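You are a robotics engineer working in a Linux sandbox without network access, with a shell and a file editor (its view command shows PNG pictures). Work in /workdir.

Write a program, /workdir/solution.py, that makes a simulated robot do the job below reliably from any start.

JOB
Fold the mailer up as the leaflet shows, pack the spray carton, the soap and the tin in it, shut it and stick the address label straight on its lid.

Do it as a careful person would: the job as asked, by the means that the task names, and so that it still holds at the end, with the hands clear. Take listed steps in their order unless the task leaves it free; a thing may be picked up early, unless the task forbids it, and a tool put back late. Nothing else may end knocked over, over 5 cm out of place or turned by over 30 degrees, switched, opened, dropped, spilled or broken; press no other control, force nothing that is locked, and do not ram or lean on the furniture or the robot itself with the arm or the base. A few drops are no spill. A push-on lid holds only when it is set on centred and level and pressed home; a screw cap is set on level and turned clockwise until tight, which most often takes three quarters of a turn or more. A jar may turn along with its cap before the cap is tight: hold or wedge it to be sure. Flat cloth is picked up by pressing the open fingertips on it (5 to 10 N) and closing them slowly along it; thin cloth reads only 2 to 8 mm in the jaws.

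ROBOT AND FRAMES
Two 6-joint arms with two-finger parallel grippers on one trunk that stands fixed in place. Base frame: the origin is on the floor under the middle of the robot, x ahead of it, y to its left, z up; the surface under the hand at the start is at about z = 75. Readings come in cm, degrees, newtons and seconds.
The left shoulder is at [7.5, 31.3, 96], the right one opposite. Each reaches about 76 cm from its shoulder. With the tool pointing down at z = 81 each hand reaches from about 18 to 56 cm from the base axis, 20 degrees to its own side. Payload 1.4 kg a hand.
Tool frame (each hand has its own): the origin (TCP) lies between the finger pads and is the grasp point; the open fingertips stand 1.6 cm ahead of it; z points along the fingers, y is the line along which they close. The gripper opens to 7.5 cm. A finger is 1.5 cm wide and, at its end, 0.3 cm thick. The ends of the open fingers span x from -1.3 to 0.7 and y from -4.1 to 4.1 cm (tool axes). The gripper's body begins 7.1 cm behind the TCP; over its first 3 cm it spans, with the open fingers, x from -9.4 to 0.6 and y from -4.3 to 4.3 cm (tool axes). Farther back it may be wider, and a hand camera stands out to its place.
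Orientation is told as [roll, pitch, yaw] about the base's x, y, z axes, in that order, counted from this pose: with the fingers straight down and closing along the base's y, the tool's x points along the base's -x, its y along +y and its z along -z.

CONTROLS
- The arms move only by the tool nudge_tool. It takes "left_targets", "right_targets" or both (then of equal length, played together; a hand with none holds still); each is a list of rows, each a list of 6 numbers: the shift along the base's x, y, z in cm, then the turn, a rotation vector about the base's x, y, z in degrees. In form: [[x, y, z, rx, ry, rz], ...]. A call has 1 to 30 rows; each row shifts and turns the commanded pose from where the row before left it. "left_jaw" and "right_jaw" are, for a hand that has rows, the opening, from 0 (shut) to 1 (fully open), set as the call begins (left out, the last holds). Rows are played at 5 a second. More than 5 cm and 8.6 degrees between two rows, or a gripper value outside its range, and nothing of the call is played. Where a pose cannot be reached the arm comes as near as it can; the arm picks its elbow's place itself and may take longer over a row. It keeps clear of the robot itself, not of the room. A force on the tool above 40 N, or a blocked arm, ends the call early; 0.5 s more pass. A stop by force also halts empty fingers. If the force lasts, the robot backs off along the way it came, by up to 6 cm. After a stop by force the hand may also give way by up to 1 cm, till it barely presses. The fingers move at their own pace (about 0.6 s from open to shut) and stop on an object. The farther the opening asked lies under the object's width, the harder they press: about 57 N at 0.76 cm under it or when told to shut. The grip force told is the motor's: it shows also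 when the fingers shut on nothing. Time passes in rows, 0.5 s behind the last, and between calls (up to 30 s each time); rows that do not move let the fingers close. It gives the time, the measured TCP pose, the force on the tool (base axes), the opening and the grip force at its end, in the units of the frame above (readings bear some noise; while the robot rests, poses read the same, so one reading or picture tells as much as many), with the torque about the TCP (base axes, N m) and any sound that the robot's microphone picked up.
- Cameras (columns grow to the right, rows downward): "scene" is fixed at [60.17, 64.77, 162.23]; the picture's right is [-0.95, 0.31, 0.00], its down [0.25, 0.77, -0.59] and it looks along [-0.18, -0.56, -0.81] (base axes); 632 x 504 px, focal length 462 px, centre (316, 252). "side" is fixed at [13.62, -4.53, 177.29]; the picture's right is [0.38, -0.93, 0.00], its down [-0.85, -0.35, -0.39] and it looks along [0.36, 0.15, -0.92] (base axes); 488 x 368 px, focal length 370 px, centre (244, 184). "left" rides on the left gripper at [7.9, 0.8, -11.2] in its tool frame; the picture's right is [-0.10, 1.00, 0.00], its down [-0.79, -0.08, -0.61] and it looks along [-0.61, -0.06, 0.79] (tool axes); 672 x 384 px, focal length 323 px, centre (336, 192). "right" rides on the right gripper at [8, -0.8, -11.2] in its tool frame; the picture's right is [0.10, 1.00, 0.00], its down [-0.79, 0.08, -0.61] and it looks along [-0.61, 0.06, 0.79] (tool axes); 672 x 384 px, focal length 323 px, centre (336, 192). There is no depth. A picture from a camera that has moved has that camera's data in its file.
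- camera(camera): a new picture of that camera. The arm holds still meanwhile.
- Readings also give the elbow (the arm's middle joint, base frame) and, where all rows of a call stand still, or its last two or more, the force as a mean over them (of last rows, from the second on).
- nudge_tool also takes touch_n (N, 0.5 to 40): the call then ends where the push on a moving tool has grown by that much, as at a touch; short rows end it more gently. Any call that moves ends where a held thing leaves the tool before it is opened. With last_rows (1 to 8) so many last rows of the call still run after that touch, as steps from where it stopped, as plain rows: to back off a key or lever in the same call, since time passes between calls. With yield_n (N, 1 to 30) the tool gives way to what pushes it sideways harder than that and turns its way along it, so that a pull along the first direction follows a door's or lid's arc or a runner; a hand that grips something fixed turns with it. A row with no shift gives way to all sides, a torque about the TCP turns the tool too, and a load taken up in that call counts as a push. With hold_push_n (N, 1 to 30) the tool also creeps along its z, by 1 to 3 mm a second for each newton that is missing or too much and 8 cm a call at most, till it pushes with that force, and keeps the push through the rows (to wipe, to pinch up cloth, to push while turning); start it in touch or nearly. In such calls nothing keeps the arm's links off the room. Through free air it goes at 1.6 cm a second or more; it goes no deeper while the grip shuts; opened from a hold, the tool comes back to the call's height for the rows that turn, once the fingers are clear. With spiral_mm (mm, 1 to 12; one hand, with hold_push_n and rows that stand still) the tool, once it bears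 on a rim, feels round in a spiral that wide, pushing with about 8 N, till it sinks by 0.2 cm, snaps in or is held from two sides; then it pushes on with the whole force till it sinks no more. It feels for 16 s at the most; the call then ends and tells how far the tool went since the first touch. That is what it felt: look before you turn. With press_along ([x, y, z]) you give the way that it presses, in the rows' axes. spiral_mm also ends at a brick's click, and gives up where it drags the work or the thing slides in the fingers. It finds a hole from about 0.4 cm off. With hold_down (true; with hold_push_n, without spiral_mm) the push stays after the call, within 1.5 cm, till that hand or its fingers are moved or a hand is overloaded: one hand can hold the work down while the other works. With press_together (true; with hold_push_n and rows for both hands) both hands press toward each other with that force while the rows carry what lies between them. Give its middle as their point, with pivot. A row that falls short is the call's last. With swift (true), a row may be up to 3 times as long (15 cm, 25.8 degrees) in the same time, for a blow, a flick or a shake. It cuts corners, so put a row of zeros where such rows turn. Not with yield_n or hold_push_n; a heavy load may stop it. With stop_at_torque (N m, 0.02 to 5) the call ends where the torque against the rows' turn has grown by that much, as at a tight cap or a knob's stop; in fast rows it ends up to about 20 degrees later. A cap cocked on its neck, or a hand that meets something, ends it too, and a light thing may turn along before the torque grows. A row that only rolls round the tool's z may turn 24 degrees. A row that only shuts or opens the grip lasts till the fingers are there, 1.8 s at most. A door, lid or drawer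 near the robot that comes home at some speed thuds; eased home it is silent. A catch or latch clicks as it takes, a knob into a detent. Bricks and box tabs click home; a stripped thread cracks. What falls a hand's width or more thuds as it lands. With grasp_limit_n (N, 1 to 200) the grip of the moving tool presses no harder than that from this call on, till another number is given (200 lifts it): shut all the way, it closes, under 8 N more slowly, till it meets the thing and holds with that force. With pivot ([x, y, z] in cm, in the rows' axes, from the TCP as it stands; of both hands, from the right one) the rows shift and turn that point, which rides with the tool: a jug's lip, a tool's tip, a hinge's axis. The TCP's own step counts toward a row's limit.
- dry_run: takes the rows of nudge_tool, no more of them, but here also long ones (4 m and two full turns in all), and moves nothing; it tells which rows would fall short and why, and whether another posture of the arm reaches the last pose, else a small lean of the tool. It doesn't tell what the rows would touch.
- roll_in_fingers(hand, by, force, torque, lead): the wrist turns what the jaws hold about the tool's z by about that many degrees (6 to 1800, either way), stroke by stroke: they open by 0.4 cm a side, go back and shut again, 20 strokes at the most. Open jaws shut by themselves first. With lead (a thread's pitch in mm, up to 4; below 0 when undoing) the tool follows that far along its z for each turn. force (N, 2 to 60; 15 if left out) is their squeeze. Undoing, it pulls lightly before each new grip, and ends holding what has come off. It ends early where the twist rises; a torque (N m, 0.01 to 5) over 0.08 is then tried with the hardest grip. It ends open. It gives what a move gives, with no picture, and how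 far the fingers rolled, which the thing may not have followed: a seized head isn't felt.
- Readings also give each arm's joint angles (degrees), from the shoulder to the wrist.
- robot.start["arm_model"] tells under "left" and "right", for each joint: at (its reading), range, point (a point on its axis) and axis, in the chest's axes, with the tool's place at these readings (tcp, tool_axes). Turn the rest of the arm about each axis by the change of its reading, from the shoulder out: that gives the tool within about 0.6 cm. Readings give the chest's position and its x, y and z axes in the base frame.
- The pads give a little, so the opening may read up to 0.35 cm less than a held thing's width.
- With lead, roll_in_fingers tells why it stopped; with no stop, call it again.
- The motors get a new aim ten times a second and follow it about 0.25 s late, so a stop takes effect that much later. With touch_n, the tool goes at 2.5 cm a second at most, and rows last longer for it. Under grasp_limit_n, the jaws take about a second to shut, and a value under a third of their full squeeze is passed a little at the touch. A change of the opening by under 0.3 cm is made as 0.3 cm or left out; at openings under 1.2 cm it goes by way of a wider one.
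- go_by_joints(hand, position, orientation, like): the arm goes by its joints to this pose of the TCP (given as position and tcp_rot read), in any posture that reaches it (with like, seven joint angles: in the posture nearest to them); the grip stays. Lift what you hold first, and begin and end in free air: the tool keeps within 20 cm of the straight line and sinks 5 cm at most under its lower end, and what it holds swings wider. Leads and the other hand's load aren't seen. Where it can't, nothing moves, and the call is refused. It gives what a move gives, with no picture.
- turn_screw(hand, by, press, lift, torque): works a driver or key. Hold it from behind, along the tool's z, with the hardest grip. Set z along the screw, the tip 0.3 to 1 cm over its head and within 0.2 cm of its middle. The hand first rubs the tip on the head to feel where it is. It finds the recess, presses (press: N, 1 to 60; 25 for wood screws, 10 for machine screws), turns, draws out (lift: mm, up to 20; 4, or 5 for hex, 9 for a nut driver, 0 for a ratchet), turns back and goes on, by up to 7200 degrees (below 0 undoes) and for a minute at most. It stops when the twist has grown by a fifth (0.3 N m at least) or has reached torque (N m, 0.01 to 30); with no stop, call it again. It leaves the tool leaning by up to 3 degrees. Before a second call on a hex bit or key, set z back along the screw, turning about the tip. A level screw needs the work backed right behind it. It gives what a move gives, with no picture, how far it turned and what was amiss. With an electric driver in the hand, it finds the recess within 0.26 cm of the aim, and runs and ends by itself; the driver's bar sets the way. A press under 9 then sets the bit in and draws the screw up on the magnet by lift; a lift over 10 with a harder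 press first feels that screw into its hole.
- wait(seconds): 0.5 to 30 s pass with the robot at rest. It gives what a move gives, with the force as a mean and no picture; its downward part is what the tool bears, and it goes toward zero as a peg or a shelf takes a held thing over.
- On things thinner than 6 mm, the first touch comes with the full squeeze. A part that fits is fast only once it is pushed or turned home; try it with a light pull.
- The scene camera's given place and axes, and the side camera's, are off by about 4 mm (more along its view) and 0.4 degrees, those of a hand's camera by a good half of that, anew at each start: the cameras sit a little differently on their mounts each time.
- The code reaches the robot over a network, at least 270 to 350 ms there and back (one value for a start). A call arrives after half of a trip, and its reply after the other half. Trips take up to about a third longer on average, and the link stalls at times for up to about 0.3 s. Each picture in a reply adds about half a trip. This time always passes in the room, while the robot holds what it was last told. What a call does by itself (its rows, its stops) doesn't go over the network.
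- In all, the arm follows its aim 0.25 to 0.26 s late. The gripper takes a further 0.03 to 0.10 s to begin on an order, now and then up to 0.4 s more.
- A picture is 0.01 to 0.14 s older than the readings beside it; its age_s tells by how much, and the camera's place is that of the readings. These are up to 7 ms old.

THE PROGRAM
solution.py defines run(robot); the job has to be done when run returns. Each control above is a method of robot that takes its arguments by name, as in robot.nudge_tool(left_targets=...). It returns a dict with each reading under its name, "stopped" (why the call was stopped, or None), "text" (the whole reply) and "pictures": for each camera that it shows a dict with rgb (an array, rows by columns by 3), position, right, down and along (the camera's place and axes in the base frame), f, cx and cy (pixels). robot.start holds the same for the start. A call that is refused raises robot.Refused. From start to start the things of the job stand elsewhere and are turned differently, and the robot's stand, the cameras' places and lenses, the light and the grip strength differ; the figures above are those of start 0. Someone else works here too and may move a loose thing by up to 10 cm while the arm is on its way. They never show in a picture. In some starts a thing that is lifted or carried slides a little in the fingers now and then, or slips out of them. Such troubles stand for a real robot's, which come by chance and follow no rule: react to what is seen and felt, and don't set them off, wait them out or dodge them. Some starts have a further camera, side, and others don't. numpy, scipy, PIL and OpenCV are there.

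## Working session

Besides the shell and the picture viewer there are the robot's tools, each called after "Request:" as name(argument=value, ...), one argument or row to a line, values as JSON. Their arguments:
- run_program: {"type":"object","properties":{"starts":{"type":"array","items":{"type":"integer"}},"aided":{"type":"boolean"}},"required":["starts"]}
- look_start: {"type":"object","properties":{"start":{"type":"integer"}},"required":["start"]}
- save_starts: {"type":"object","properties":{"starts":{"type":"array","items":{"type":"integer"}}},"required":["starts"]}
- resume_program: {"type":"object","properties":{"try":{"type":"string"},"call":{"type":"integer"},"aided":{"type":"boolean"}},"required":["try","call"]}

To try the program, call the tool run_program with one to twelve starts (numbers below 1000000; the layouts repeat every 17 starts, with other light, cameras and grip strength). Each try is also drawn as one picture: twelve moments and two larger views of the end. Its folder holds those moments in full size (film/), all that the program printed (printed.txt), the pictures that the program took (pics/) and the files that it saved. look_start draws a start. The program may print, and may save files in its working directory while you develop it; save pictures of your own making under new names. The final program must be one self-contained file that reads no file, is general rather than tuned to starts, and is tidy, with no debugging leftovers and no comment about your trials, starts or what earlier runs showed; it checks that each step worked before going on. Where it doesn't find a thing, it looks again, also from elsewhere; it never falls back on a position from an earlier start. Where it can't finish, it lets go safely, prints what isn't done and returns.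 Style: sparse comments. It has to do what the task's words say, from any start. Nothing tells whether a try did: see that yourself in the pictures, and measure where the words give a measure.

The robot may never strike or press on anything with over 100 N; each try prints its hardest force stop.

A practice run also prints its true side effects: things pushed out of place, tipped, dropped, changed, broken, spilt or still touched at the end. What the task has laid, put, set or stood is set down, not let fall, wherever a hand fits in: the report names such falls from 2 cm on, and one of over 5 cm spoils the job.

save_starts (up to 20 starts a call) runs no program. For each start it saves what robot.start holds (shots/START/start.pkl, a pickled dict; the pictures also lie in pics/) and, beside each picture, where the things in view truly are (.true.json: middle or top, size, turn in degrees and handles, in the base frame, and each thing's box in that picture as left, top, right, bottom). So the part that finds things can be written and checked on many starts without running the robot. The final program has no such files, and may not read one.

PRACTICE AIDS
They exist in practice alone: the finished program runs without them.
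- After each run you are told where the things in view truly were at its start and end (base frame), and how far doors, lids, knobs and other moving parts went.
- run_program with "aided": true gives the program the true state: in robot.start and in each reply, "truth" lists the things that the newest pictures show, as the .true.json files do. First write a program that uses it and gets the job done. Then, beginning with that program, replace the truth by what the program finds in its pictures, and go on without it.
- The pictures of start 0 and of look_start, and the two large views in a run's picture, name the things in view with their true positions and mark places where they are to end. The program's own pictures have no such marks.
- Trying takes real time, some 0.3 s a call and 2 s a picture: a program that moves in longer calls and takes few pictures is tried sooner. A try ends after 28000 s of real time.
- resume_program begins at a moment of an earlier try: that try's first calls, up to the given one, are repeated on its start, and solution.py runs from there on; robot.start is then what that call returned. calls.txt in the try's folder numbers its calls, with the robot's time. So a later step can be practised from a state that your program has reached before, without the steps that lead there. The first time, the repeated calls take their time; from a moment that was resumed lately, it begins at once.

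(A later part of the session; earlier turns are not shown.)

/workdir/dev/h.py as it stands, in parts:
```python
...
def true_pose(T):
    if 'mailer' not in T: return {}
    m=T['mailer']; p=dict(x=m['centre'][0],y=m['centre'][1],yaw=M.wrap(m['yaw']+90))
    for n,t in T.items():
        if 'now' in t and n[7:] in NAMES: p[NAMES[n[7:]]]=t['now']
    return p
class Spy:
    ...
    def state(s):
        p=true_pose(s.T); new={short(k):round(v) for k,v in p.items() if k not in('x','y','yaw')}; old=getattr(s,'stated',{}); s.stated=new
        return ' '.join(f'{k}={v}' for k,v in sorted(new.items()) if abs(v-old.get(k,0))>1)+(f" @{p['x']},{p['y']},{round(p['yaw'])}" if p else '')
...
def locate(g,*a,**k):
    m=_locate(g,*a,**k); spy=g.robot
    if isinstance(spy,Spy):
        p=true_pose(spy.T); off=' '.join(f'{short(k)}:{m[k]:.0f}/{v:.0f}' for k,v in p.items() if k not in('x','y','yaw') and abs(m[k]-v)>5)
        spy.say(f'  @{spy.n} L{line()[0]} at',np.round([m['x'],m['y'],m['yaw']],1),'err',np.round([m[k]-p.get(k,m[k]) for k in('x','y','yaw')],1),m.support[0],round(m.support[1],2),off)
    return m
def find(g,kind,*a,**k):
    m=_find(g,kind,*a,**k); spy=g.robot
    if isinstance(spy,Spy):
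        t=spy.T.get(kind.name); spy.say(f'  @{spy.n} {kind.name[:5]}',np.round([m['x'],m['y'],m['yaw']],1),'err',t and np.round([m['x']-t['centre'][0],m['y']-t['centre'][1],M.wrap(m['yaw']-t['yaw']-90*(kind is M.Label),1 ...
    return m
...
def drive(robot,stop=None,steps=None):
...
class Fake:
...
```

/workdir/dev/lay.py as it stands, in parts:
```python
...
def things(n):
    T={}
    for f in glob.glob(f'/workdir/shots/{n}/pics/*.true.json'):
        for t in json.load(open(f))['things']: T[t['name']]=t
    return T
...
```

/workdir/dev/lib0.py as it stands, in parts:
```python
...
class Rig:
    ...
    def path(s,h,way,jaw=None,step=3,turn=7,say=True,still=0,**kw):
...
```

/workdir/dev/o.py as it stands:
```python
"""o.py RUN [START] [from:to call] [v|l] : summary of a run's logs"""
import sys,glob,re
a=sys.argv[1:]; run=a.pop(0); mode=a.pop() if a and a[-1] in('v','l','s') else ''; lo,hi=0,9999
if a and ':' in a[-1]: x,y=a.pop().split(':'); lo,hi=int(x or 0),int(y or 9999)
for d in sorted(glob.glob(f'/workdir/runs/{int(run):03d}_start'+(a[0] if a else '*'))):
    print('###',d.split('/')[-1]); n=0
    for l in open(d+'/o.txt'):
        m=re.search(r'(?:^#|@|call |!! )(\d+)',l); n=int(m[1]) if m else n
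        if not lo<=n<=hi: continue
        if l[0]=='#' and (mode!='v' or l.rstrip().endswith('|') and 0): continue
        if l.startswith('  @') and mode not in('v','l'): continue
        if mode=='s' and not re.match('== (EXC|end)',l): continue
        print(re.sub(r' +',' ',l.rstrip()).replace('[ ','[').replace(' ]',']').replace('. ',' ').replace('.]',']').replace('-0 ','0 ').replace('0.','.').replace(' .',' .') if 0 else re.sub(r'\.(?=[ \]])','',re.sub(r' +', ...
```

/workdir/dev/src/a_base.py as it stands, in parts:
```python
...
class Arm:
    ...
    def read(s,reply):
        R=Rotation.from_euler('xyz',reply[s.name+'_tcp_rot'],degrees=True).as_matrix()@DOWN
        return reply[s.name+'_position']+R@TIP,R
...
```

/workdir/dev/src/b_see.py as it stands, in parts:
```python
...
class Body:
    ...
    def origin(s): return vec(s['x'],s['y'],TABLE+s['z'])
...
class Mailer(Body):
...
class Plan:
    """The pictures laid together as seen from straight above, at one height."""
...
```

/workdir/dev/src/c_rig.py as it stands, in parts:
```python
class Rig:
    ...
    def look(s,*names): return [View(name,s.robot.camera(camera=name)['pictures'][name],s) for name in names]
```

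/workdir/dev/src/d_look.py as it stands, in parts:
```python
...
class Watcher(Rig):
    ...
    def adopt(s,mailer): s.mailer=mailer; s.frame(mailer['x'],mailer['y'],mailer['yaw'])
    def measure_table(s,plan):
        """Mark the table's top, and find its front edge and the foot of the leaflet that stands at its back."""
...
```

Request:
run_program(
  starts=[20,22,28,18],
  aided=true,
)

```text
start 20: the program ran to its end; ended at 0 s after 0 calls; force stops 0; side effects: none; picture: runs/084_start20/film.png
truly, at the start (base frame, cm): mailer middle [40.2, 9.2, 75.1], turned -89.0 degrees; spray carton middle [42.0, 47.9, 75.9], turned -150.0 degrees; mailer inside top [40.6, 9.3, 75.3], turned -89.0 degrees; soap middle [31.4, -19.2, 75.8], turned 57.0 degrees; tin middle [29.3, 31.5, 75.8], turned 24.0 degrees; address label middle [54.8, -23.6, 82.5], turned -67.0 degrees; mailer right front ear middle [31.5, -3.0, 75.1], turned to -0.0 degrees (shut 90.0, open 0.0); mailer left front ear middle [30.9, 21.1, 75.1], turned to -0.0 degrees (shut 90.0, open 0.0); mailer left wall top middle [39.8, 26.3, 75.1], turned to 0.0 degrees (shut 90.0, open 0.0); mailer left inner wall middle [39.7, 30.1, 75.1], turned to 0.0 degrees (shut 90.0, open 0.0); mailer left outer wall middle [39.9, 22.5, 75.1], turned to -0.0 degrees (shut 90.0, open 0.0); mailer right outer wall middle [40.5, -4.0, 75.1], turned to -0.0 degrees (shut 90.0, open 0.0); mailer right wall top middle [40.6, -7.8, 75.1], turned to 0.0 degrees (shut 90.0, open 0.0); mailer front wall middle [31.1, 9.0, 75.1], turned to 0.0 degrees (shut 90.0, open 0.0); mailer right inner wall middle [40.6, -11.6, 75.1], turned to 0.0 degrees (shut 90.0, open 0.0); mailer left back ear middle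 [48.9, 21.5, 75.1], turned to 0.0 degrees (shut 90.0, open 0.0)
truly, at the end (base frame, cm): mailer middle [40.2, 9.2, 75.1], turned -89.0 degrees; spray carton middle [42.0, 47.9, 75.9], turned -150.0 degrees; mailer inside top [40.6, 9.3, 75.3], turned -89.0 degrees; soap middle [31.4, -19.2, 75.8], turned 57.0 degrees; tin middle [29.3, 31.5, 75.8], turned 24.0 degrees; address label middle [54.8, -23.6, 82.5], turned -67.0 degrees; mailer right front ear middle [31.5, -3.0, 75.1], turned to -0.0 degrees (shut 90.0, open 0.0); mailer left front ear middle [30.9, 21.1, 75.1], turned to -0.0 degrees (shut 90.0, open 0.0); mailer left wall top middle [39.8, 26.3, 75.1], turned to 0.0 degrees (shut 90.0, open 0.0); mailer left inner wall middle [39.7, 30.1, 75.1], turned to 0.0 degrees (shut 90.0, open 0.0); mailer left outer wall middle [39.9, 22.5, 75.1], turned to -0.0 degrees (shut 90.0, open 0.0); mailer right outer wall middle [40.5, -4.0, 75.1], turned to -0.0 degrees (shut 90.0, open 0.0); mailer right wall top middle [40.6, -7.8, 75.1], turned to 0.0 degrees (shut 90.0, open 0.0); mailer front wall middle [31.1, 9.0, 75.1], turned to 0.0 degrees (shut 90.0, open 0.0); mailer right inner wall middle [40.6, -11.6, 75.1], turned to 0.0 degrees (shut 90.0, open 0.0); mailer left back ear middle [48.9, 21.5, 75.1], turned to 0.0 degrees (shut 90.0, open 0.0)
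truly, parts that move: mailer right front ear turns from 90 (shut) to 0 (open) degrees: -0 at the start, -0 to -0 on the way, -0 at the end; mailer left front ear turns from 90 (shut) to 0 (open) degrees: -0 at the start, -0 to -0 on the way, -0 at the end; mailer left wall top turns from 90 (shut) to 0 (open) degrees: 0 at the start, 0 to 0 on the way, 0 at the end; mailer left inner wall turns from 90 (shut) to 0 (open) degrees: 0 at the start, 0 to 0 on the way, 0 at the end; mailer left outer wall turns from 90 (shut) to 0 (open) degrees: -0 at the start, -0 to -0 on the way, -0 at the end; mailer right outer wall turns from 90 (shut) to 0 (open) degrees: -0 at the start, -0 to -0 on the way, -0 at the end; mailer right wall top turns from 90 (shut) to 0 (open) degrees: 0 at the start, 0 to 0 on the way, 0 at the end; mailer front wall turns from 90 (shut) to 0 (open) degrees: 0 at the start, 0 to 0 on the way, 0 at the end

start 22: the program ran to its end; ended at 0 s after 0 calls; force stops 0; side effects: none; picture: runs/084_start22/film.png
truly, at the start (base frame, cm): mailer middle [28.8, 15.5, 75.1], turned -114.0 degrees; spray carton middle [38.8, 46.6, 75.9], turned -67.0 degrees; mailer inside top [29.2, 15.3, 75.3], turned -114.0 degrees; soap middle [27.2, -19.9, 75.8], turned -86.0 degrees; tin middle [48.7, 30.7, 75.8], turned 78.0 degrees; address label middle [35.7, -27.0, 82.5], turned -96.0 degrees; mailer right wall top middle [21.7, -0.1, 75.1], turned to 0.0 degrees (shut 90.0, open 0.0); mailer right inner wall middle [20.2, -3.5, 75.1], turned to 0.0 degrees (shut 90.0, open 0.0); mailer right back ear middle [32.0, 0.8, 75.1], turned to 0.0 degrees (shut 90.0, open 0.0); mailer right outer wall middle [23.3, 3.3, 75.1],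 turned to -0.0 degrees (shut 90.0, open 0.0); mailer right lid wing middle [40.6, -2.2, 75.1], turned to 0.0 degrees (shut 90.0, open 0.0); mailer right front ear middle [15.7, 8.2, 75.1], turned to -0.0 degrees (shut 90.0, open 0.0); mailer back wall middle [37.1, 11.7, 75.1], turned to -0.0 degrees (shut 90.0, open 0.0); mailer lid middle [45.2, 8.0, 75.1], turned to -0.0 degrees (shut 90.0, open 0.0); mailer left front ear middle [25.6, 30.1, 75.1], turned to -0.0 degrees (shut 90.0, open 0.0); label feeder middle [40.0, -27.4, 78.7], turned -96.0 degrees
truly, at the end (base frame, cm): mailer middle [28.8, 15.5, 75.1], turned -114.0 degrees; spray carton middle [38.8, 46.6, 75.9], turned -67.0 degrees; mailer inside top [29.2, 15.3, 75.3], turned -114.0 degrees; soap middle [27.2, -19.9, 75.8], turned -86.0 degrees; tin middle [48.7, 30.7, 75.8], turned 78.0 degrees; address label middle [35.7, -27.0, 82.5], turned -96.0 degrees; mailer right wall top middle [21.7, -0.1, 75.1], turned to 0.0 degrees (shut 90.0, open 0.0); mailer right inner wall middle [20.2, -3.5, 75.1], turned to 0.0 degrees (shut 90.0, open 0.0); mailer right back ear middle [32.0, 0.8, 75.1], turned to 0.0 degrees (shut 90.0, open 0.0); mailer right outer wall middle [23.3, 3.3, 75.1], turned to -0.0 degrees (shut 90.0, open 0.0); mailer right lid wing middle [40.6, -2.2, 75.1], turned to 0.0 degrees (shut 90.0, open 0.0); mailer right front ear middle [15.7, 8.2, 75.1], turned to -0.0 degrees (shut 90.0, open 0.0); mailer back wall middle [37.1, 11.7, 75.1], turned to -0.0 degrees (shut 90.0, open 0.0); mailer lid middle [45.2, 8.0, 75.1], turned to -0.0 degrees (shut 90.0, open 0.0); mailer left front ear middle [25.6, 30.1, 75.1], turned to -0.0 degrees (shut 90.0, open 0.0); label feeder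 middle [40.0, -27.4, 78.7], turned -96.0 degrees
truly, parts that move: mailer right wall top turns from 90 (shut) to 0 (open) degrees: 0 at the start, 0 to 0 on the way, 0 at the end; mailer right inner wall turns from 90 (shut) to 0 (open) degrees: 0 at the start, 0 to 0 on the way, 0 at the end; mailer right back ear turns from 90 (shut) to 0 (open) degrees: 0 at the start, 0 to 0 on the way, 0 at the end; mailer right outer wall turns from 90 (shut) to 0 (open) degrees: -0 at the start, -0 to -0 on the way, -0 at the end; mailer right lid wing turns from 90 (shut) to 0 (open) degrees: 0 at the start, 0 to 0 on the way, 0 at the end; mailer right front ear turns from 90 (shut) to 0 (open) degrees: -0 at the start, -0 to -0 on the way, -0 at the end; mailer back wall turns from 90 (shut) to 0 (open) degrees: -0 at the start, -0 to -0 on the way, -0 at the end; mailer lid turns from 90 (shut) to 0 (open) degrees: -0 at the start, -0 to -0 on the way, -0 at the end

start 28: the program ran to its end; ended at 0 s after 0 calls; force stops 0; side effects: none; picture: runs/084_start28/film.png
truly, at the start (base frame, cm): mailer middle [29.4, 13.2, 75.1], turned -113.0 degrees; spray carton middle [47.5, 42.4, 75.9], turned -138.0 degrees; mailer inside top [29.7, 13.1, 75.3], turned -113.0 degrees; soap middle [23.1, -21.0, 75.8], turned -171.0 degrees; tin middle [49.0, 27.4, 75.8], turned -150.0 degrees; address label middle [37.8, -31.2, 82.5], turned -90.0 degrees; mailer right wall top middle [22.6, -2.4, 75.1], turned to 0.0 degrees (shut 90.0, open 0.0); mailer right outer wall middle [24.1, 1.0, 75.1], turned to -0.0 degrees (shut 90.0, open 0.0); mailer right inner wall middle [21.1, -5.8, 75.1], turned to 0.0 degrees (shut 90.0, open 0.0); mailer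 right back ear middle [32.8, -1.3, 75.1], turned to 0.0 degrees (shut 90.0, open 0.0); mailer right front ear middle [16.4, 5.8, 75.1], turned to -0.0 degrees (shut 90.0, open 0.0); mailer right lid wing middle [41.4, -4.3, 75.1], turned to 0.0 degrees (shut 90.0, open 0.0); mailer back wall middle [37.7, 9.6, 75.1], turned to -0.0 degrees (shut 90.0, open 0.0); mailer lid middle [45.9, 6.1, 75.1], turned to -0.0 degrees (shut 90.0, open 0.0); mailer front wall middle [21.1, 16.9, 75.1], turned to 0.0 degrees (shut 90.0, open 0.0); mailer left front ear middle [25.9, 27.8, 75.1], turned to -0.0 degrees (shut 90.0, open 0.0)
truly, at the end (base frame, cm): mailer middle [29.4, 13.2, 75.1], turned -113.0 degrees; spray carton middle [47.5, 42.4, 75.9], turned -138.0 degrees; mailer inside top [29.7, 13.1, 75.3], turned -113.0 degrees; soap middle [23.1, -21.0, 75.8], turned -171.0 degrees; tin middle [49.0, 27.4, 75.8], turned -150.0 degrees; address label middle [37.8, -31.2, 82.5], turned -90.0 degrees; mailer right wall top middle [22.6, -2.4, 75.1], turned to 0.0 degrees (shut 90.0, open 0.0); mailer right outer wall middle [24.1, 1.0, 75.1], turned to -0.0 degrees (shut 90.0, open 0.0); mailer right inner wall middle [21.1, -5.8, 75.1], turned to 0.0 degrees (shut 90.0, open 0.0); mailer right back ear middle [32.8, -1.3, 75.1], turned to 0.0 degrees (shut 90.0, open 0.0); mailer right front ear middle [16.4, 5.8, 75.1], turned to -0.0 degrees (shut 90.0, open 0.0); mailer right lid wing middle [41.4, -4.3, 75.1], turned to 0.0 degrees (shut 90.0, open 0.0); mailer back wall middle [37.7, 9.6, 75.1], turned to -0.0 degrees (shut 90.0, open 0.0); mailer lid middle [45.9, 6.1, 75.1], turned to -0.0 degrees (shut 90.0, open 0.0); mailer front wall middle [21.1, 16.9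, 75.1], turned to 0.0 degrees (shut 90.0, open 0.0); mailer left front ear middle [25.9, 27.8, 75.1], turned to -0.0 degrees (shut 90.0, open 0.0)
truly, parts that move: mailer right wall top turns from 90 (shut) to 0 (open) degrees: 0 at the start, 0 to 0 on the way, 0 at the end; mailer right outer wall turns from 90 (shut) to 0 (open) degrees: -0 at the start, -0 to -0 on the way, -0 at the end; mailer right inner wall turns from 90 (shut) to 0 (open) degrees: 0 at the start, 0 to 0 on the way, 0 at the end; mailer right back ear turns from 90 (shut) to 0 (open) degrees: 0 at the start, 0 to 0 on the way, 0 at the end; mailer right front ear turns from 90 (shut) to 0 (open) degrees: -0 at the start, -0 to -0 on the way, -0 at the end; mailer right lid wing turns from 90 (shut) to 0 (open) degrees: 0 at the start, 0 to 0 on the way, 0 at the end; mailer back wall turns from 90 (shut) to 0 (open) degrees: -0 at the start, -0 to -0 on the way, -0 at the end; mailer lid turns from 90 (shut) to 0 (open) degrees: -0 at the start, -0 to -0 on the way, -0 at the end

start 18: the program ran to its end; ended at 0 s after 0 calls; force stops 0; side effects: none; picture: runs/084_start18/film.png
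truly, at the start (base frame, cm): mailer middle [45.6, -1.1, 75.1], turned -65.0 degrees; spray carton middle [42.2, 31.2, 75.9], turned 37.0 degrees; mailer inside top [46.0, -1.0, 75.3], turned -65.0 degrees; soap middle [38.9, -32.6, 75.8], turned -35.0 degrees; tin middle [64.2, 30.2, 75.8], turned 52.0 degrees; address label middle [53.0, -43.1, 82.5], turned -59.0 degrees; mailer left inner wall middle [36.9, 17.7, 75.1], turned to 0.0 degrees (shut 90.0, open 0.0); label feeder middle [56.7, -40.9, 78.7], turned -59.0 degrees; mailer left wall top middle [38.4, 14.4, 75.1], turned to 0.0 degrees (shut 90.0, open 0.0); mailer left outer wall middle [40.0, 10.9, 75.1], turned to -0.0 degrees (shut 90.0, open 0.0); mailer right front ear middle [42.5, -15.8, 75.1], turned to -0.0 degrees (shut 90.0, open 0.0); mailer left back ear middle [48.7, 13.5, 75.1], turned to 0.0 degrees (shut 90.0, open 0.0); mailer left front ear middle [32.4, 6.0, 75.1], turned to -0.0 degrees (shut 90.0, open 0.0)
truly, at the end (base frame, cm): mailer middle [45.6, -1.1, 75.1], turned -65.0 degrees; spray carton middle [42.2, 31.2, 75.9], turned 37.0 degrees; mailer inside top [46.0, -1.0, 75.3], turned -65.0 degrees; soap middle [38.9, -32.6, 75.8], turned -35.0 degrees; tin middle [64.2, 30.2, 75.8], turned 52.0 degrees; address label middle [53.0, -43.1, 82.5], turned -59.0 degrees; mailer left inner wall middle [36.9, 17.7, 75.1], turned to 0.0 degrees (shut 90.0, open 0.0); label feeder middle [56.7, -40.9, 78.7], turned -59.0 degrees; mailer left wall top middle [38.4, 14.4, 75.1], turned to 0.0 degrees (shut 90.0, open 0.0); mailer left outer wall middle [40.0, 10.9, 75.1], turned to -0.0 degrees (shut 90.0, open 0.0); mailer right front ear middle [42.5, -15.8, 75.1], turned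 to -0.0 degrees (shut 90.0, open 0.0); mailer left back ear middle [48.7, 13.5, 75.1], turned to 0.0 degrees (shut 90.0, open 0.0); mailer left front ear middle [32.4, 6.0, 75.1], turned to -0.0 degrees (shut 90.0, open 0.0)
truly, parts that move: mailer left inner wall turns from 90 (shut) to 0 (open) degrees: 0 at the start, 0 to 0 on the way, 0 at the end; mailer left wall top turns from 90 (shut) to 0 (open) degrees: 0 at the start, 0 to 0 on the way, 0 at the end; mailer left outer wall turns from 90 (shut) to 0 (open) degrees: -0 at the start, -0 to -0 on the way, -0 at the end; mailer right front ear turns from 90 (shut) to 0 (open) degrees: -0 at the start, -0 to -0 on the way, -0 at the end; mailer left back ear turns from 90 (shut) to 0 (open) degrees: 0 at the start, 0 to 0 on the way, 0 at the end; mailer left front ear turns from 90 (shut) to 0 (open) degrees: -0 at the start, -0 to -0 on the way, -0 at the end
```

```bash
cd /workdir; cat runs/084_start20/o.txt runs/084_start20/printed.txt | tail -5; ls runs/084_start20
```

```text
== EXC call 0 AttributeError("'function' object has no attribute 'get'") ['state:32', '<genexpr>:32'] |  @40.2,9.2,1
film
film.png
hist.pkl
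log.pkl
o.txt
pics
printed.txt
solution.py
```

```bash
cd /workdir; sed -i "s/old=getattr(s,'stated',{})/old=s.__dict__.get('stated',{})/" dev/h.py; cat > /tmp/pre.py <<'E'
import sys,os; sys.path.insert(0,'/workdir/dev'); os.chdir('/tmp')
import h
f=h.Fake(3); f.start=dict(f.start,truth=list(f.T.values()))
def setup(g):
    M=h.M; p=h.true_pose(f.T); g.firm=set(); g.things={k:k(x=t['centre'][0],y=t['centre'][1],yaw=t['yaw']+90*(k==M.Label)) for k in M.GOODS+(M.Label,) for t in[f.T[k.name]]}
    g.adopt(M.Mailer(x=p['x'],y=p['y'],yaw=p['yaw'])); V=g.look(*g.fixed,*g.arms); g.measure_table(M.Plan(V,0)); g.find(M.Tin,V,g.things[M.Tin].origin()); g.locate()
h.drive(f,steps=[(setup,),('choose_places',),('park',)]); print(open('o.txt').read()[:900])
E
python3 /tmp/pre.py
```

```text
== setup call 0 t 0 |  @40.2,9.3,1
#5 L60 l [-8.7 28.9 20. ] e [0.  0.2 0.2] F [ 0 -1  0] g 7.51 | @=(40.2, 9.3, 1, 0)
#9 L60 l [ 2.1 18.7 20. ] e [-0.1 -0.5 -0.4] F [ 0 -1  0] g 7.51 | 
#13 L60 l [-10.1   6.9  20. ] e [-0.6 -0.2  0.2] F [ 0 -1  0] g 7.51 | 
#17 L60 l [ 0.4 34.7 20. ] e [-0.2  0.5 -0.4] F [ 0 -1  0] g 7.51 | 
#21 L60 r [-10.6 -25.1  20. ] e [ 0.1 -0.1  0.2] F [0 0 0] g 7.51 | 
#25 L60 r [-10.  -47.1  20. ] e [-0.1 -0.4 -0.1] F [0 0 0] g 7.51 | 
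== EXC call 28 Failed('the tin was not found') ['<lambda>:102', 'setup:6', 'find:65', 'find:58'] |  @40.2,9.3,1
```

Request:
run_program(
  starts=[20,22,28,18],
  aided=true,
)

```text
start 20: the program ran to its end; ended at 488 s after 276 calls; force stops 1, the hardest at 40 N; side effects: order box right front ear is still touched; picture: runs/085_start20/film.png
truly, at the start (base frame, cm): mailer middle [40.2, 9.2, 75.1], turned -89.0 degrees; spray carton middle [42.0, 47.9, 75.9], turned -150.0 degrees; mailer inside top [40.6, 9.3, 75.3], turned -89.0 degrees; soap middle [31.4, -19.2, 75.8], turned 57.0 degrees; tin middle [29.3, 31.5, 75.8], turned 24.0 degrees; address label middle [54.8, -23.6, 82.5], turned -67.0 degrees; mailer right front ear middle [31.5, -3.0, 75.1], turned to -0.0 degrees (shut 90.0, open 0.0); mailer left front ear middle [30.9, 21.1, 75.1], turned to -0.0 degrees (shut 90.0, open 0.0); mailer left wall top middle [39.8, 26.3, 75.1], turned to 0.0 degrees (shut 90.0, open 0.0); mailer left inner wall middle [39.7, 30.1, 75.1], turned to 0.0 degrees (shut 90.0, open 0.0); mailer left outer wall middle [39.9, 22.5, 75.1], turned to -0.0 degrees (shut 90.0, open 0.0); mailer right outer wall middle [40.5, -4.0, 75.1], turned to -0.0 degrees (shut 90.0, open 0.0); mailer right wall top middle [40.6, -7.8, 75.1], turned to 0.0 degrees (shut 90.0, open 0.0); mailer front wall middle [31.1, 9.0, 75.1], turned to 0.0 degrees (shut 90.0, open 0.0); mailer right inner wall middle [40.6, -11.6, 75.1], turned to 0.0 degrees (shut 90.0, open 0.0); mailer left back ear middle [48.9, 21.5, 75.1], turned to 0.0 degrees (shut 90.0, open 0.0)
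truly, at the end (base frame, cm): mailer middle [32.6, 24.7, 75.6], turned -71.0 degrees; spray carton middle [42.1, 48.0, 75.9], turned -149.0 degrees; mailer inside top [32.9, 24.8, 75.7], turned -71.0 degrees; soap middle [30.9, -24.9, 75.8], turned 46.0 degrees; tin middle [29.2, 44.8, 75.8], turned 42.0 degrees; address label middle [54.8, -23.6, 82.5], turned -67.0 degrees; mailer right front ear middle [31.7, 13.6, 79.2], turned to 76.3 degrees (shut 90.0, open 0.0); mailer right outer wall middle [36.9, 12.2, 75.9], turned to 13.3 degrees (shut 90.0, open 0.0); mailer right inner wall middle [39.2, 5.8, 78.6], turned to 19.2 degrees (shut 90.0, open 0.0); mailer right wall top middle [38.2, 8.7, 76.6], turned to 3.8 degrees (shut 90.0, open 0.0); mailer right back ear middle [42.0, 17.6, 79.2], turned to 84.7 degrees (shut 90.0, open 0.0); mailer front wall middle [26.1, 22.3, 78.8], turned to 69.2 degrees (shut 90.0, open 0.0); mailer back wall middle [40.4, 27.4, 77.8], turned to 40.6 degrees (shut 90.0, open 0.0); mailer right lid wing middle [50.6, 18.8, 83.1], turned to 1.0 degrees (shut 90.0, open 0.0); mailer left front ear middle [24.9, 32.7, 79.9], turned to 72.1 degrees (shut 90.0, open 0.0); mailer lid middle [46.9, 29.4, 83.5], turned to -0.3 degrees (shut 90.0, open 0.0)
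truly, parts that move: mailer right front ear turns from 90 (shut) to 0 (open) degrees: -0 at the start, -1.7 to 172 on the way, 76.3 at the end; mailer left front ear turns from 90 (shut) to 0 (open) degrees: -0 at the start, -1.7 to 172 on the way, 72.1 at the end; mailer left wall top turns from 90 (shut) to 0 (open) degrees: 0 at the start, 0 to 13.2 on the way, 1.2 at the end; mailer left inner wall turns from 90 (shut) to 0 (open) degrees: 0 at the start, 0 to 49.3 on the way, 21.1 at the end; mailer left outer wall turns from 90 (shut) to 0 (open) degrees: -0 at the start, -0 to 2.6 on the way, 1.3 at the end; mailer right outer wall turns from 90 (shut) to 0 (open) degrees: -0 at the start, -0.7 to 32.6 on the way, 13.3 at the end; mailer right wall top turns from 90 (shut) to 0 (open) degrees: 0 at the start, 0 to 16.1 on the way, 3.8 at the end; mailer front wall turns from 90 (shut) to 0 (open) degrees: 0 at the start, 0 to 135.3 on the way, 69.2 at the end

start 22: the program ran to its end; ended at 85 s after 64 calls; force stops 0; side effects: none; picture: runs/085_start22/film.png
truly, at the start (base frame, cm): mailer middle [28.8, 15.5, 75.1], turned -114.0 degrees; spray carton middle [38.8, 46.6, 75.9], turned -67.0 degrees; mailer inside top [29.2, 15.3, 75.3], turned -114.0 degrees; soap middle [27.2, -19.9, 75.8], turned -86.0 degrees; tin middle [48.7, 30.7, 75.8], turned 78.0 degrees; address label middle [35.7, -27.0, 82.5], turned -96.0 degrees; mailer right wall top middle [21.7, -0.1, 75.1], turned to 0.0 degrees (shut 90.0, open 0.0); mailer right inner wall middle [20.2, -3.5, 75.1], turned to 0.0 degrees (shut 90.0, open 0.0); mailer right back ear middle [32.0, 0.8, 75.1], turned to 0.0 degrees (shut 90.0, open 0.0); mailer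 right outer wall middle [23.3, 3.3, 75.1], turned to -0.0 degrees (shut 90.0, open 0.0); mailer right lid wing middle [40.6, -2.2, 75.1], turned to 0.0 degrees (shut 90.0, open 0.0); mailer right front ear middle [15.7, 8.2, 75.1], turned to -0.0 degrees (shut 90.0, open 0.0); mailer back wall middle [37.1, 11.7, 75.1], turned to -0.0 degrees (shut 90.0, open 0.0); mailer lid middle [45.2, 8.0, 75.1], turned to -0.0 degrees (shut 90.0, open 0.0); mailer left front ear middle [25.6, 30.1, 75.1], turned to -0.0 degrees (shut 90.0, open 0.0); label feeder middle [40.0, -27.4, 78.7], turned -96.0 degrees
truly, at the end (base frame, cm): mailer middle [28.9, 15.1, 75.1], turned -114.0 degrees; spray carton middle [31.6, 49.3, 75.9], turned -58.0 degrees; mailer inside top [29.2, 15.0, 75.3], turned -114.0 degrees; soap middle [27.2, -19.9, 75.8], turned -86.0 degrees; tin middle [52.5, 31.1, 75.8], turned 78.0 degrees; address label middle [35.7, -27.0, 82.5], turned -96.0 degrees; mailer left outer wall middle [34.2, 27.3, 75.1], turned to -0.0 degrees (shut 90.0, open 0.0); mailer right back ear middle [32.2, 0.5, 75.2], turned to 0.0 degrees (shut 90.0, open 0.0); mailer left back ear middle [41.9, 22.5, 75.2], turned to 0.1 degrees (shut 90.0, open 0.0); mailer left wall top middle [35.8, 30.8, 75.2], turned to 0.2 degrees (shut 90.0, open 0.0); mailer right lid wing middle [40.8, -2.5, 75.2], turned to 0.0 degrees (shut 90.0, open 0.0); mailer left inner wall middle [37.3, 34.2, 75.2], turned to -0.0 degrees (shut 90.0, open 0.0); mailer left front ear middle [25.5, 29.8, 75.2], turned to 0.0 degrees (shut 90.0, open 0.0); mailer back wall middle [37.2, 11.4, 75.1], turned to 0.0 degrees (shut 90.0, open 0.0); mailer right outer wall middle [23.5, 3.0, 75.2], turned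 to 0.0 degrees (shut 90.0, open 0.0); mailer right wall top middle [21.9, -0.5, 75.2], turned to 0.2 degrees (shut 90.0, open 0.0)
truly, parts that move: mailer right wall top turns from 90 (shut) to 0 (open) degrees: 0 at the start, 0 to 0.2 on the way, 0.2 at the end; mailer right inner wall turns from 90 (shut) to 0 (open) degrees: 0 at the start, 0 to 0 on the way, -0 at the end; mailer right back ear turns from 90 (shut) to 0 (open) degrees: 0 at the start, 0 to 0 on the way, 0 at the end; mailer right outer wall turns from 90 (shut) to 0 (open) degrees: -0 at the start, -0 to -0 on the way, 0 at the end; mailer right lid wing turns from 90 (shut) to 0 (open) degrees: 0 at the start, 0 to 0 on the way, 0 at the end; mailer right front ear turns from 90 (shut) to 0 (open) degrees: -0 at the start, -0 to -0 on the way, 0 at the end; mailer back wall turns from 90 (shut) to 0 (open) degrees: -0 at the start, -0 to -0 on the way, 0 at the end; mailer lid turns from 90 (shut) to 0 (open) degrees: -0 at the start, -0 to -0 on the way, -0 at the end

start 28: the program ran to its end; ended at 502 s after 298 calls; force stops 0; side effects: order box is still touched; order box left front ear is still touched; order box right side is still touched; order box right inner is still touched; picture: runs/085_start28/film.png
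truly, at the start (base frame, cm): mailer middle [29.4, 13.2, 75.1], turned -113.0 degrees; spray carton middle [47.5, 42.4, 75.9], turned -138.0 degrees; mailer inside top [29.7, 13.1, 75.3], turned -113.0 degrees; soap middle [23.1, -21.0, 75.8], turned -171.0 degrees; tin middle [49.0, 27.4, 75.8], turned -150.0 degrees; address label middle [37.8, -31.2, 82.5], turned -90.0 degrees; mailer right wall top middle [22.6, -2.4, 75.1], turned to 0.0 degrees (shut 90.0, open 0.0); mailer right outer wall middle [24.1, 1.0, 75.1], turned to -0.0 degrees (shut 90.0, open 0.0); mailer right inner wall middle [21.1, -5.8, 75.1], turned to 0.0 degrees (shut 90.0, open 0.0); mailer right back ear middle [32.8, -1.3, 75.1], turned to 0.0 degrees (shut 90.0, open 0.0); mailer right front ear middle [16.4, 5.8, 75.1], turned to -0.0 degrees (shut 90.0, open 0.0); mailer right lid wing middle [41.4, -4.3, 75.1], turned to 0.0 degrees (shut 90.0, open 0.0); mailer back wall middle [37.7, 9.6, 75.1], turned to -0.0 degrees (shut 90.0, open 0.0); mailer lid middle [45.9, 6.1, 75.1], turned to -0.0 degrees (shut 90.0, open 0.0); mailer front wall middle [21.1, 16.9, 75.1], turned to 0.0 degrees (shut 90.0, open 0.0); mailer left front ear middle [25.9, 27.8, 75.1], turned to -0.0 degrees (shut 90.0, open 0.0)
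truly, at the end (base frame, cm): mailer middle [40.0, 10.5, 75.1], turned -61.0 degrees; spray carton middle [52.6, 44.2, 75.9], turned -138.0 degrees; mailer inside top [40.4, 10.7, 75.3], turned -61.0 degrees; soap middle [49.4, -16.3, 75.8], turned 180.0 degrees; tin middle [52.1, 27.3, 75.8], turned -150.0 degrees; address label middle [37.8, -31.2, 82.5], turned -90.0 degrees; mailer right outer wall middle [44.7, 1.9, 78.6], turned to 90.4 degrees (shut 90.0, open 0.0); mailer left front ear middle [26.4, 16.7, 75.2], turned to -0.0 degrees (shut 90.0, open 0.0); mailer right inner wall middle [44.4, 2.4, 79.0], turned to 121.7 degrees (shut 90.0, open 0.0); mailer right wall top middle [44.5, 2.2, 82.2], turned to 57.8 degrees (shut 90.0, open 0.0); mailer right front ear middle [37.9, -4.4, 75.2], turned to 0.6 degrees (shut 90.0, open 0.0); mailer right back ear middle [50.6, 5.5, 79.1], turned to 89.9 degrees (shut 90.0, open 0.0); mailer left outer wall middle [33.6, 22.2, 75.2], turned to 0.0 degrees (shut 90.0, open 0.0); mailer front wall middle [32.0, 6.1, 75.2], turned to 0.0 degrees (shut 90.0, open 0.0); mailer left wall top middle [31.8, 25.5, 75.2], turned to 1.4 degrees (shut 90.0, open 0.0); mailer left inner wall middle [30.1, 28.6, 76.3], turned to 18.7 degrees (shut 90.0, open 0.0)
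truly, parts that move: mailer right wall top turns from 90 (shut) to 0 (open) degrees: 0 at the start, 0 to 58.5 on the way, 57.8 at the end; mailer right outer wall turns from 90 (shut) to 0 (open) degrees: -0 at the start, -0.4 to 96.8 on the way, 90.4 at the end; mailer right inner wall turns from 90 (shut) to 0 (open) degrees: 0 at the start, 0 to 148.9 on the way, 121.7 at the end; mailer right back ear turns from 90 (shut) to 0 (open) degrees: 0 at the start, 0 to 172 on the way, 89.9 at the end; mailer right front ear turns from 90 (shut) to 0 (open) degrees: -0 at the start, -0.1 to 0.7 on the way, 0.6 at the end; mailer right lid wing turns from 90 (shut) to 0 (open) degrees: 0 at the start, 0 to 0 on the way, 0 at the end; mailer back wall turns from 90 (shut) to 0 (open) degrees: -0 at the start, -1.3 to 85 on the way, 36.6 at the end; mailer lid turns from 90 (shut) to 0 (open) degrees: -0 at the start, -0 to 13.5 on the way, 0.1 at the end

start 18: the program ran to its end; ended at 486 s after 296 calls; force stops 0; side effects: order box is still touched; order box front is still touched; order box right front ear is still touched; order box left front ear is still touched; order box right roll is still touched; picture: runs/085_start18/film.png
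truly, at the start (base frame, cm): mailer middle [45.6, -1.1, 75.1], turned -65.0 degrees; spray carton middle [42.2, 31.2, 75.9], turned 37.0 degrees; mailer inside top [46.0, -1.0, 75.3], turned -65.0 degrees; soap middle [38.9, -32.6, 75.8], turned -35.0 degrees; tin middle [64.2, 30.2, 75.8], turned 52.0 degrees; address label middle [53.0, -43.1, 82.5], turned -59.0 degrees; mailer left inner wall middle [36.9, 17.7, 75.1], turned to 0.0 degrees (shut 90.0, open 0.0); label feeder middle [56.7, -40.9, 78.7], turned -59.0 degrees; mailer left wall top middle [38.4, 14.4, 75.1], turned to 0.0 degrees (shut 90.0, open 0.0); mailer left outer wall middle [40.0, 10.9, 75.1], turned to -0.0 degrees (shut 90.0, open 0.0); mailer right front ear middle [42.5, -15.8, 75.1], turned to -0.0 degrees (shut 90.0, open 0.0); mailer left back ear middle [48.7, 13.5, 75.1], turned to 0.0 degrees (shut 90.0, open 0.0); mailer left front ear middle [32.4, 6.0, 75.1], turned to -0.0 degrees (shut 90.0, open 0.0)
truly, at the end (base frame, cm): mailer middle [39.6, 6.4, 75.1], turned -65.0 degrees; spray carton middle [48.6, 34.6, 75.9], turned 41.0 degrees; mailer inside top [40.0, 6.6, 75.3], turned -65.0 degrees; soap middle [38.9, -32.6, 75.8], turned -35.0 degrees; tin middle [54.6, 26.9, 75.8], turned 38.0 degrees; address label middle [53.0, -43.1, 82.5], turned -59.0 degrees; mailer left front ear middle [29.1, 13.3, 79.0], turned to 62.9 degrees (shut 90.0, open 0.0); mailer right front ear middle [37.4, -4.3, 79.2], turned to 106.7 degrees (shut 90.0, open 0.0); mailer right outer wall middle [44.0, -3.1, 78.6], turned to 79.2 degrees (shut 90.0, open 0.0); mailer left outer wall middle [34.0, 18.5, 75.2], turned to 0.0 degrees (shut 90.0, open 0.0); mailer right wall top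 middle [44.3, -3.7, 82.3], turned to 5.9 degrees (shut 90.0, open 0.0); mailer front wall middle [32.2, 3.0, 77.4], turned to 42.0 degrees (shut 90.0, open 0.0); mailer left back ear middle [41.7, 17.5, 79.2], turned to 95.8 degrees (shut 90.0, open 0.0); mailer left wall top middle [32.4, 21.9, 75.2], turned to 1.6 degrees (shut 90.0, open 0.0); mailer right inner wall middle [43.4, -1.7, 85.2], turned to 45.6 degrees (shut 90.0, open 0.0); mailer left inner wall middle [31.0, 25.1, 76.3], turned to 17.7 degrees (shut 90.0, open 0.0)
truly, parts that move: mailer left inner wall turns from 90 (shut) to 0 (open) degrees: 0 at the start, 0 to 44 on the way, 17.7 at the end; mailer left wall top turns from 90 (shut) to 0 (open) degrees: 0 at the start, 0 to 15.2 on the way, 1.6 at the end; mailer left outer wall turns from 90 (shut) to 0 (open) degrees: -0 at the start, -0.2 to 2.5 on the way, 0 at the end; mailer right front ear turns from 90 (shut) to 0 (open) degrees: -0 at the start, -1.4 to 172 on the way, 106.7 at the end; mailer left back ear turns from 90 (shut) to 0 (open) degrees: 0 at the start, 0 to 172 on the way, 95.8 at the end; mailer left front ear turns from 90 (shut) to 0 (open) degrees: -0 at the start, -0.4 to 172 on the way, 62.9 at the end; mailer front wall turns from 90 (shut) to 0 (open) degrees: 0 at the start, 0 to 134.4 on the way, 42 at the end; mailer right outer wall turns from 90 (shut) to 0 (open) degrees: -0 at the start, -0.4 to 108.3 on the way, 79.2 at the end
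```

```bash
cd /workdir; python3 dev/o.py 85
```

```text
### 085_start18
== survey call 0 t 0 | @45.6,-1.1,25
== clear_table call 20 t 22 | @45.6,-1.1,25
== drag call 46 t 68 | @45.6,-1.1,25
== raise_flaps 1 call 73 t 103 | @36.1,2.6,2
== raise_flaps -1 call 103 t 153 | lbear=96 linn=18 ltop=2 @36.1,2.6,2
== fold_front call 133 t 204 | rbear=96 rinn=18 rtop=2 @36.1,2.6,2
== raise_back call 202 t 332 | front=69 lbear=90 lfear=104 lid=2 rfear=103 rtop=4 tuck=2 @37.6,2.1,3
== bar_walls call 217 t 363 | back=92 lid=0 rbear=91 @40.7,2.5,5
== roll_wall -1 call 232 t 382 | back=43 front=55 lbear=76 lfear=44 @37.8,3.3,8
== EXC call 296 Failed('the tabs did not click home') ['roll_wall:140', 'seat_wall:155'] | front=42 lbear=96 lfear=63 rbear=96 rfear=107 rinn=46 rout=79 rtop=6 @39.6,6.4,25
### 085_start20
== survey call 0 t 0 | @40.2,9.2,1
== clear_table call 20 t 23 | @40.2,9.2,1
== drag call 38 t 59 | @40.2,9.2,1
== raise_flaps 1 call 52 t 79 | @36.2,7.5,1
== raise_flaps -1 call 82 t 132 | lbear=96 linn=21 @36.2,7.5,1
== fold_front call 112 t 188 | lbear=94 rbear=96 rinn=18 rtop=2 @36.2,7.5,1
== raise_back call 181 t 323 | front=70 lbear=90 lfear=104 lid=3 rfear=104 rtop=4 @38.2,7.4,2
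== bar_walls call 196 t 355 | back=92 lid=0 rbear=93 @40.2,7.1,5
== roll_wall -1 call 211 t 376 | back=43 front=54 lbear=76 lfear=52 @38.2,7.5,7
 !! 241 ['stopped in row 1 (right hand): the force on the tool passed its limit at 40 N (the readings are from after the stop); the commanded pose is now the measured one']
== EXC call 276 Failed('the tabs did not click home') ['roll_wall:140', 'seat_wall:155'] | back=41 front=69 lfear=72 rbear=85 rfear=76 rinn=19 rout=13 @32.6,24.7,19
### 085_start22
== survey call 0 t 0 | @28.8,15.5,-24
== clear_table call 20 t 22 | @28.8,15.5,-24
== drag call 38 t 56 | @28.8,15.5,-24
 !! 44 ["right hand out of reach, approached as far as the arm can: row 11 (row 11: the arm would meet the robot's body; short by 0.8 cm and 1.0 degrees)"]
 !! 45 ["right hand out of reach, approached as far as the arm can: row 1 (row 1: the arm would meet the robot's body; short by 1.6 cm and 2.0 degrees)"]
 !! 46 ["right hand out of reach, approached as far as the arm can: row 1 (row 1: the arm would meet the robot's body; short by 2.8 cm and 1.0 degrees)"]
 !! 57 ["right hand out of reach, approached as far as the arm can: row 8 (row 8: the arm would meet the robot's body; short by 0.4 cm and 0.0 degrees)"]
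 !! 58 ["right hand out of reach, approached as far as the arm can: row 1 (row 1: the arm would meet the robot's body; short by 1.6 cm and 1.0 degrees)"]
 !! 59 ["right hand out of reach, approached as far as the arm can: row 1 (row 1: the arm would meet the robot's body; short by 2.7 cm and 1.0 degrees)"]
== EXC call 64 Failed('the mailer would not slide') ['drag:81'] | @28.9,15.1,-24
### 085_start28
== survey call 0 t 0 | @29.4,13.2,-23
== clear_table call 20 t 22 | @29.4,13.2,-23
== drag call 47 t 76 | @29.4,13.2,-23
== raise_flaps 1 call 74 t 113 | @33.6,6.2,-2
== raise_flaps -1 call 104 t 163 | lbear=96 linn=19 @33.6,6.2,-2
== fold_front call 134 t 217 | lbear=94 rbear=96 rinn=23 rtop=3 @33.6,6.2,-2
 !! 140 ["right hand out of reach, approached as far as the arm can: row 3 (row 3: the arm would meet the robot's body; short by 1.1 cm and 2.0 degrees)"]
 !! 170 ["left hand out of reach, approached as far as the arm can: row 3 (row 3: the arm would meet the robot's body; short by 0.5 cm and 0.0 degrees)"]
 !! 183 ["right hand out of reach, approached as far as the arm can: row 1 (row 1: the arm would meet the robot's body; short by 1.5 cm and 0.0 degrees)"]
== raise_back call 204 t 347 | lbear=90 @34.2,5.9,-1
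 !! 218 ["right hand out of reach, approached as far as the arm can: row 10 (row 10: the arm would meet the robot's body; short by 1.3 cm and 3.0 degrees)"]
 !! 219 ["right hand out of reach, approached as far as the arm can: row 1 (row 1: the arm would meet the robot's body; short by 1.2 cm and 2.0 degrees)"]
== bar_walls call 219 t 375 | back=85 rbear=89 @32.1,6.2,-2
== roll_wall -1 call 235 t 399 | back=37 lbear=83 rbear=96 @35.4,8.4,29
== EXC call 298 Failed('the tabs did not click home') ['roll_wall:140', 'seat_wall:155'] | rbear=90 rinn=122 rout=90 rtop=58 @40.0,10.5,29
```

```bash
cd /workdir; python3 dev/o.py 85 20 0:186 l | cut -c1-120; python3 dev/o.py 85 20 186:212 v
```

```text
### 085_start20
== survey call 0 t 0 | @40.2,9.2,1
 @20 spray [42 47.3 30.3] err [-0 -0.6 0.3] 577 0.69
 @20 tin [29.3 31 0.4] err [-0 -0.5 -0] 202 1.0
 @20 soap [31.3 -19.4 56.7] err [-0.1 -0.2 -0.3] 432 0.69
 @20 addre [54.6 -23.9 22.8] err [-0.2 -0.3 -0.2] 312 0.9
== clear_table call 20 t 23 | @40.2,9.2,1
 @22 tin [29.2 31 -0] err [-0.1 -0.5 -0] 36 1.0
 @24 tin [29.3 31 0.1] err [-0 -0.5 -0] 36 1.0
 @28 tin [30 39.2 0] err [-0.1 -0.4 -0] 36 1.0
 @31 soap [31.3 -19.4 56.8] err [-0.1 -0.2 -0.2] 136 0.83
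 @33 soap [31.2 -19.5 56.6] err [-0.2 -0.3 -0.4] 101 0.79
 @37 soap [30.6 -25.2 46.1] err [-0.3 -0.3 0.1] 105 0.78
== drag call 38 t 59 | @40.2,9.2,1
 @43 L75 at [40.1 8.9 1.2] err [-0.1 -0.3 0.2] 797 0.97
 @51 L75 at [36.1 7.2 0.8] err [-0.1 -0.3 -0.2] 772 0.97
== raise_flaps 1 call 52 t 79 | @36.2,7.5,1
 @58 L31 at [36.1 7.2 0.8] err [-0.1 -0.3 -0.2] 634 0.99
 @67 L31 at [36.1 7.2 0.9] err [-0.1 -0.3 -0.1] 723 0.99
 @82 L60 at [36.2 7.2 0.9] err [-0 -0.3 -0.1] 1374 0.99
== raise_flaps -1 call 82 t 132 | lbear=96 linn=21 @36.2,7.5,1
 @88 L31 at [36.1 7.2 0.8] err [-0.1 -0.3 -0.2] 795 0.99
 @97 L31 at [36.2 7.2 0.8] err [-0 -0.3 -0.2] 796 0.99
 @112 L60 at [36.2 7.2 0.8] err [-0 -0.3 -0.2] 1472 0.99
== fold_front call 112 t 188 | lbear=94 rbear=96 rinn=18 rtop=2 @36.2,7.5,1
 @128 L78 at [37.5 7.6 0] err [0.2 -0.1 -1] 691 0.75 ltop:8/1 linn:27/21
 @134 L78 at [37.2 7.1 1.8] err [0 -0.5 -0.2] 730 0.94
 @146 L87 at [37.4 7 2.6] err [-0.1 -0.4 -0.4] 1050 0.94
 @159 L87 at [37.8 6.8 0.3] err [-0.1 -0.4 0.3] 1035 0.88
 @171 L98 at [38 7 1.7] err [-0.2 -0.4 -0.3] 966 0.91 lfear:89/104
 @181 L99 at [38.1 7.1 1.8] err [-0.1 -0.3 -0.2] 1581 0.91 rfear:86/104 lfear:76/104
== raise_back call 181 t 323 | front=70 lbear=90 lfear=104 lid=3 rfear=104 rtop=4 @38.2,7.4,2
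### 085_start20
 @189 L107 at [37.2 7 1.5] err [-0.1 -0.4 0.5] 1095 0.89 rfear:85/104 lfear:84/103 rbear:89/96
#190 L9 r [5.8 -9.4 8.5] e [-0 -0.1 -0.3] F [-3 -2 1] g 3.93 | rfear=103 rwin=1
#191 L102 r [6.2 -9.4 5.6] e [-0.1 0 -0.1] F [-5 -3 1] g 3.93 |
#192 grip r 0.23 34.5 @=(37.3, 7.3, 1, 0) rbear=90
#193 grip l 4.03 0.2
#194 L108 l [-3 14 14] e [-0.1 -0.2 0.3] F [-2 0 -3] g 4.03 | back=48
#195 L109 r [2 -9.4 4.2] e [-0.1 0 -0.5] F [2 -1 13] g 0.23 | @=(37.0, 7.3, 1, 0) back=92 rbear=89
#196 L111 r [6.3 -9.5 4.2] e [-0.4 0.3 -0.5] F [-5 -3 14] g 0.23 | @=(40.2, 7.1, 5, 0) rbear=93
== bar_walls call 196 t 355 | back=92 lid=0 rbear=93 @40.2,7.1,5
#197 L117 l [-7 15 15] e [0.2 -0.1 0.3] F [-2 -2 0] g 5.62 |
 @201 L117 at [40.1 6.7 5.4] err [-0.1 -0.4 0.4] 821 0.89 rfear:85/103 lfear:84/103
#202 L119 l [-2.5 4 8] e [0 -0.2 0.2] F [0 2 2] g 5.62 | @=(40.2, 7.1, 6, 0)
#203 L120 l [-0.4 4 6.2] e [-3.3 3.9 -4.5] F [1 -1 4] g 5.6 | @=(40.3, 7.1, 6, 0) front=56 lbear=65 lfear=45 rbear=94
#204 L121 r [2.7 -9.4 4.2] e [-0.1 0.3 -0.1] F [-3 -1 0] g 0.23 | lbear=64
#205 grip r 3.02 0.0 @=(40.0, 7.0, 4, 0) back=44 front=54 lbear=76 lfear=46 rtop=3
#206 L121 r [0.7 -16.4 13.2] e [-0.1 -0 -0.3] F [-4 0 -1] g 3.02 |
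#207 L122 l [-0.5 4 6.2] e [-4.8 4.3 -5] F [1 0 2] g 6.8 | @=(38.2, 7.5, 7, 0) back=43 lfear=52
 @211 L122 at [38.1 7.3 7.1] err [-0.1 -0.2 0.1] 659 0.67 rfear:85/103 lfear:84/52 front:102/54 lbear:87/76
== roll_wall -1 call 211 t 376 | back=43 front=54 lbear=76 lfear=52 @38.2,7.5,7
#212 L9 r [-0.5 -26 1.2] e [0.2 0.2 0.1] F [1 0 3] g 0.0 | @=(38.1, 7.5, 7, 0) lfear=53
```

```bash
cd /workdir; cat dev/mont.py; ls runs/085_start20/pics | tail -12; grep -l "== bars" runs/0[5-8]*/o.txt | tail -3; f=$(grep -l "== bars" runs/0[5-8]*/o.txt | tail -1); grep -A14 "== bars" $f | sed 's/  */ /g' | cut -c1-170
```

```text
import sys,glob,os,numpy as np,cv2
# usage: mont.py run cols scale [ids...] ; pictures of a run in one sheet
run=sorted(glob.glob(f'/workdir/runs/{sys.argv[1]}*'))[-1] if sys.argv[1]!='last' else sorted(glob.glob('/workdir/runs/*'),key=os.path.getmtime)[-1]
cols=int(sys.argv[2]); sc=float(sys.argv[3])
fs=sorted(f for f in glob.glob(run+'/pics/*.png') if not os.path.basename(f).startswith('000'))
sel=sys.argv[4:]
for a in list(sel):
    if a in('scene','side','left','right'): fs=[f for f in fs if a in os.path.basename(f)]; sel.remove(a)
    elif ':' in a: i,j=a.split(':'); fs=fs[int(i or 0):int(j) if j else None]; sel.remove(a)
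if sel: fs=[f for f in fs if str(int(os.path.basename(f).split('_')[0])) in sel]
W,H=int(672*sc),int((504 if any('scene' in f for f in fs) else 384)*sc)
ims=[]
for f in fs:
    im=cv2.imread(f); n=os.path.basename(f)[:-4]
    im=(255*(im/255.)**0.8).astype(np.uint8)
    im=cv2.resize(im,None,fx=sc,fy=sc,interpolation=cv2.INTER_AREA if sc<1 else cv2.INTER_CUBIC)
    c=np.zeros((H,W,3),np.uint8); im=im[:H,:W]; c[:im.shape[0],:im.shape[1]]=im
    cv2.putText(c,n,(4,16),0,.55,(0,0,255),2); ims.append(c)
while len(ims)%cols: ims.append(ims[0]*0)
cv2.imwrite('/tmp/m.png',np.vstack([np.hstack(ims[i:i+cols]) for i in range(0,len(ims),cols)]))
print(run,len(fs))
229_left.json
229_left.png
230_right.json
230_right.png
237_scene.json
237_scene.png
238_side.json
238_side.png
239_left.json
239_left.png
240_right.json
240_right.png
runs/061_start3/o.txt
runs/062_start3/o.txt
runs/069_start3/o.txt
== bars [-1] after call 105
#107 l [-2.7 4. 8. ] e [ 0.2 -0.1 0.3] F [1 0 2] g 5.63 | 
#108 l [-0.4 4. 6.2] e [ 0.3 0.5 -0.6] F [ 1 0 20] g 5.6 | fwa=92 lfea=100
#109 r [ 2.7 -9.1 4.2] e [0.2 0.1 0.6] F [-5 -1 3] g 0.23 | 
#110 grip r 3.02 0.1 
#111 r [ 0.7 -16.1 13.2] e [-0.1 -0.3 -0. ] F [-5 0 -1] g 3.02 | 
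 pic left 
#113 l [-0.5 4. 6.2] e [ 0.4 0.5 -0.6] F [ 5 1 20] g 6.79 | bwa=85 fwa=89 lbea=85 lfea=101 li=0
== roll [-1] after call 113
#115 r [ -0.5 -11.4 11.1] e [-0. -0.6 -0.4] F [-6 -4 1] g 0.0 | fwa=90 riwa=22 rowa=65 rwto=14
#116 r [ -0.5 -12.8 9.6] e [0.3 0. 0.1] F [0 1 3] g 7.48 | riwa=19 rowa=84 rwto=12
#117 r [-0.5 -8.3 6.6] e [ 0. -0. -0.1] F [-4 -2 3] g 7.48 | rbea=95 riwa=28 rowa=91 rwto=72
#118 r [-0.5 -7.8 5.2] e [ 0. 0.3 -0. ] F [-4 -4 3] g 5.8 | rfea=102 riwa=30 rwto=91
#119 r [-0.5 -7.9 4.3] e [-0. 0.7 0.1] F [-5 -3 2] g 4.58 | rbea=89 rfea=92 riwa=38 rowa=89 rwto=96
#120 r [ 3. -8.2 3.6] e [-0.6 0.8 -0.3] F [-1 1 3] g 3.8 | @=(41.6, 6.1, 75.1, 8, 0) lbea=86 rbea=90 rfea=90 riwa=55
```

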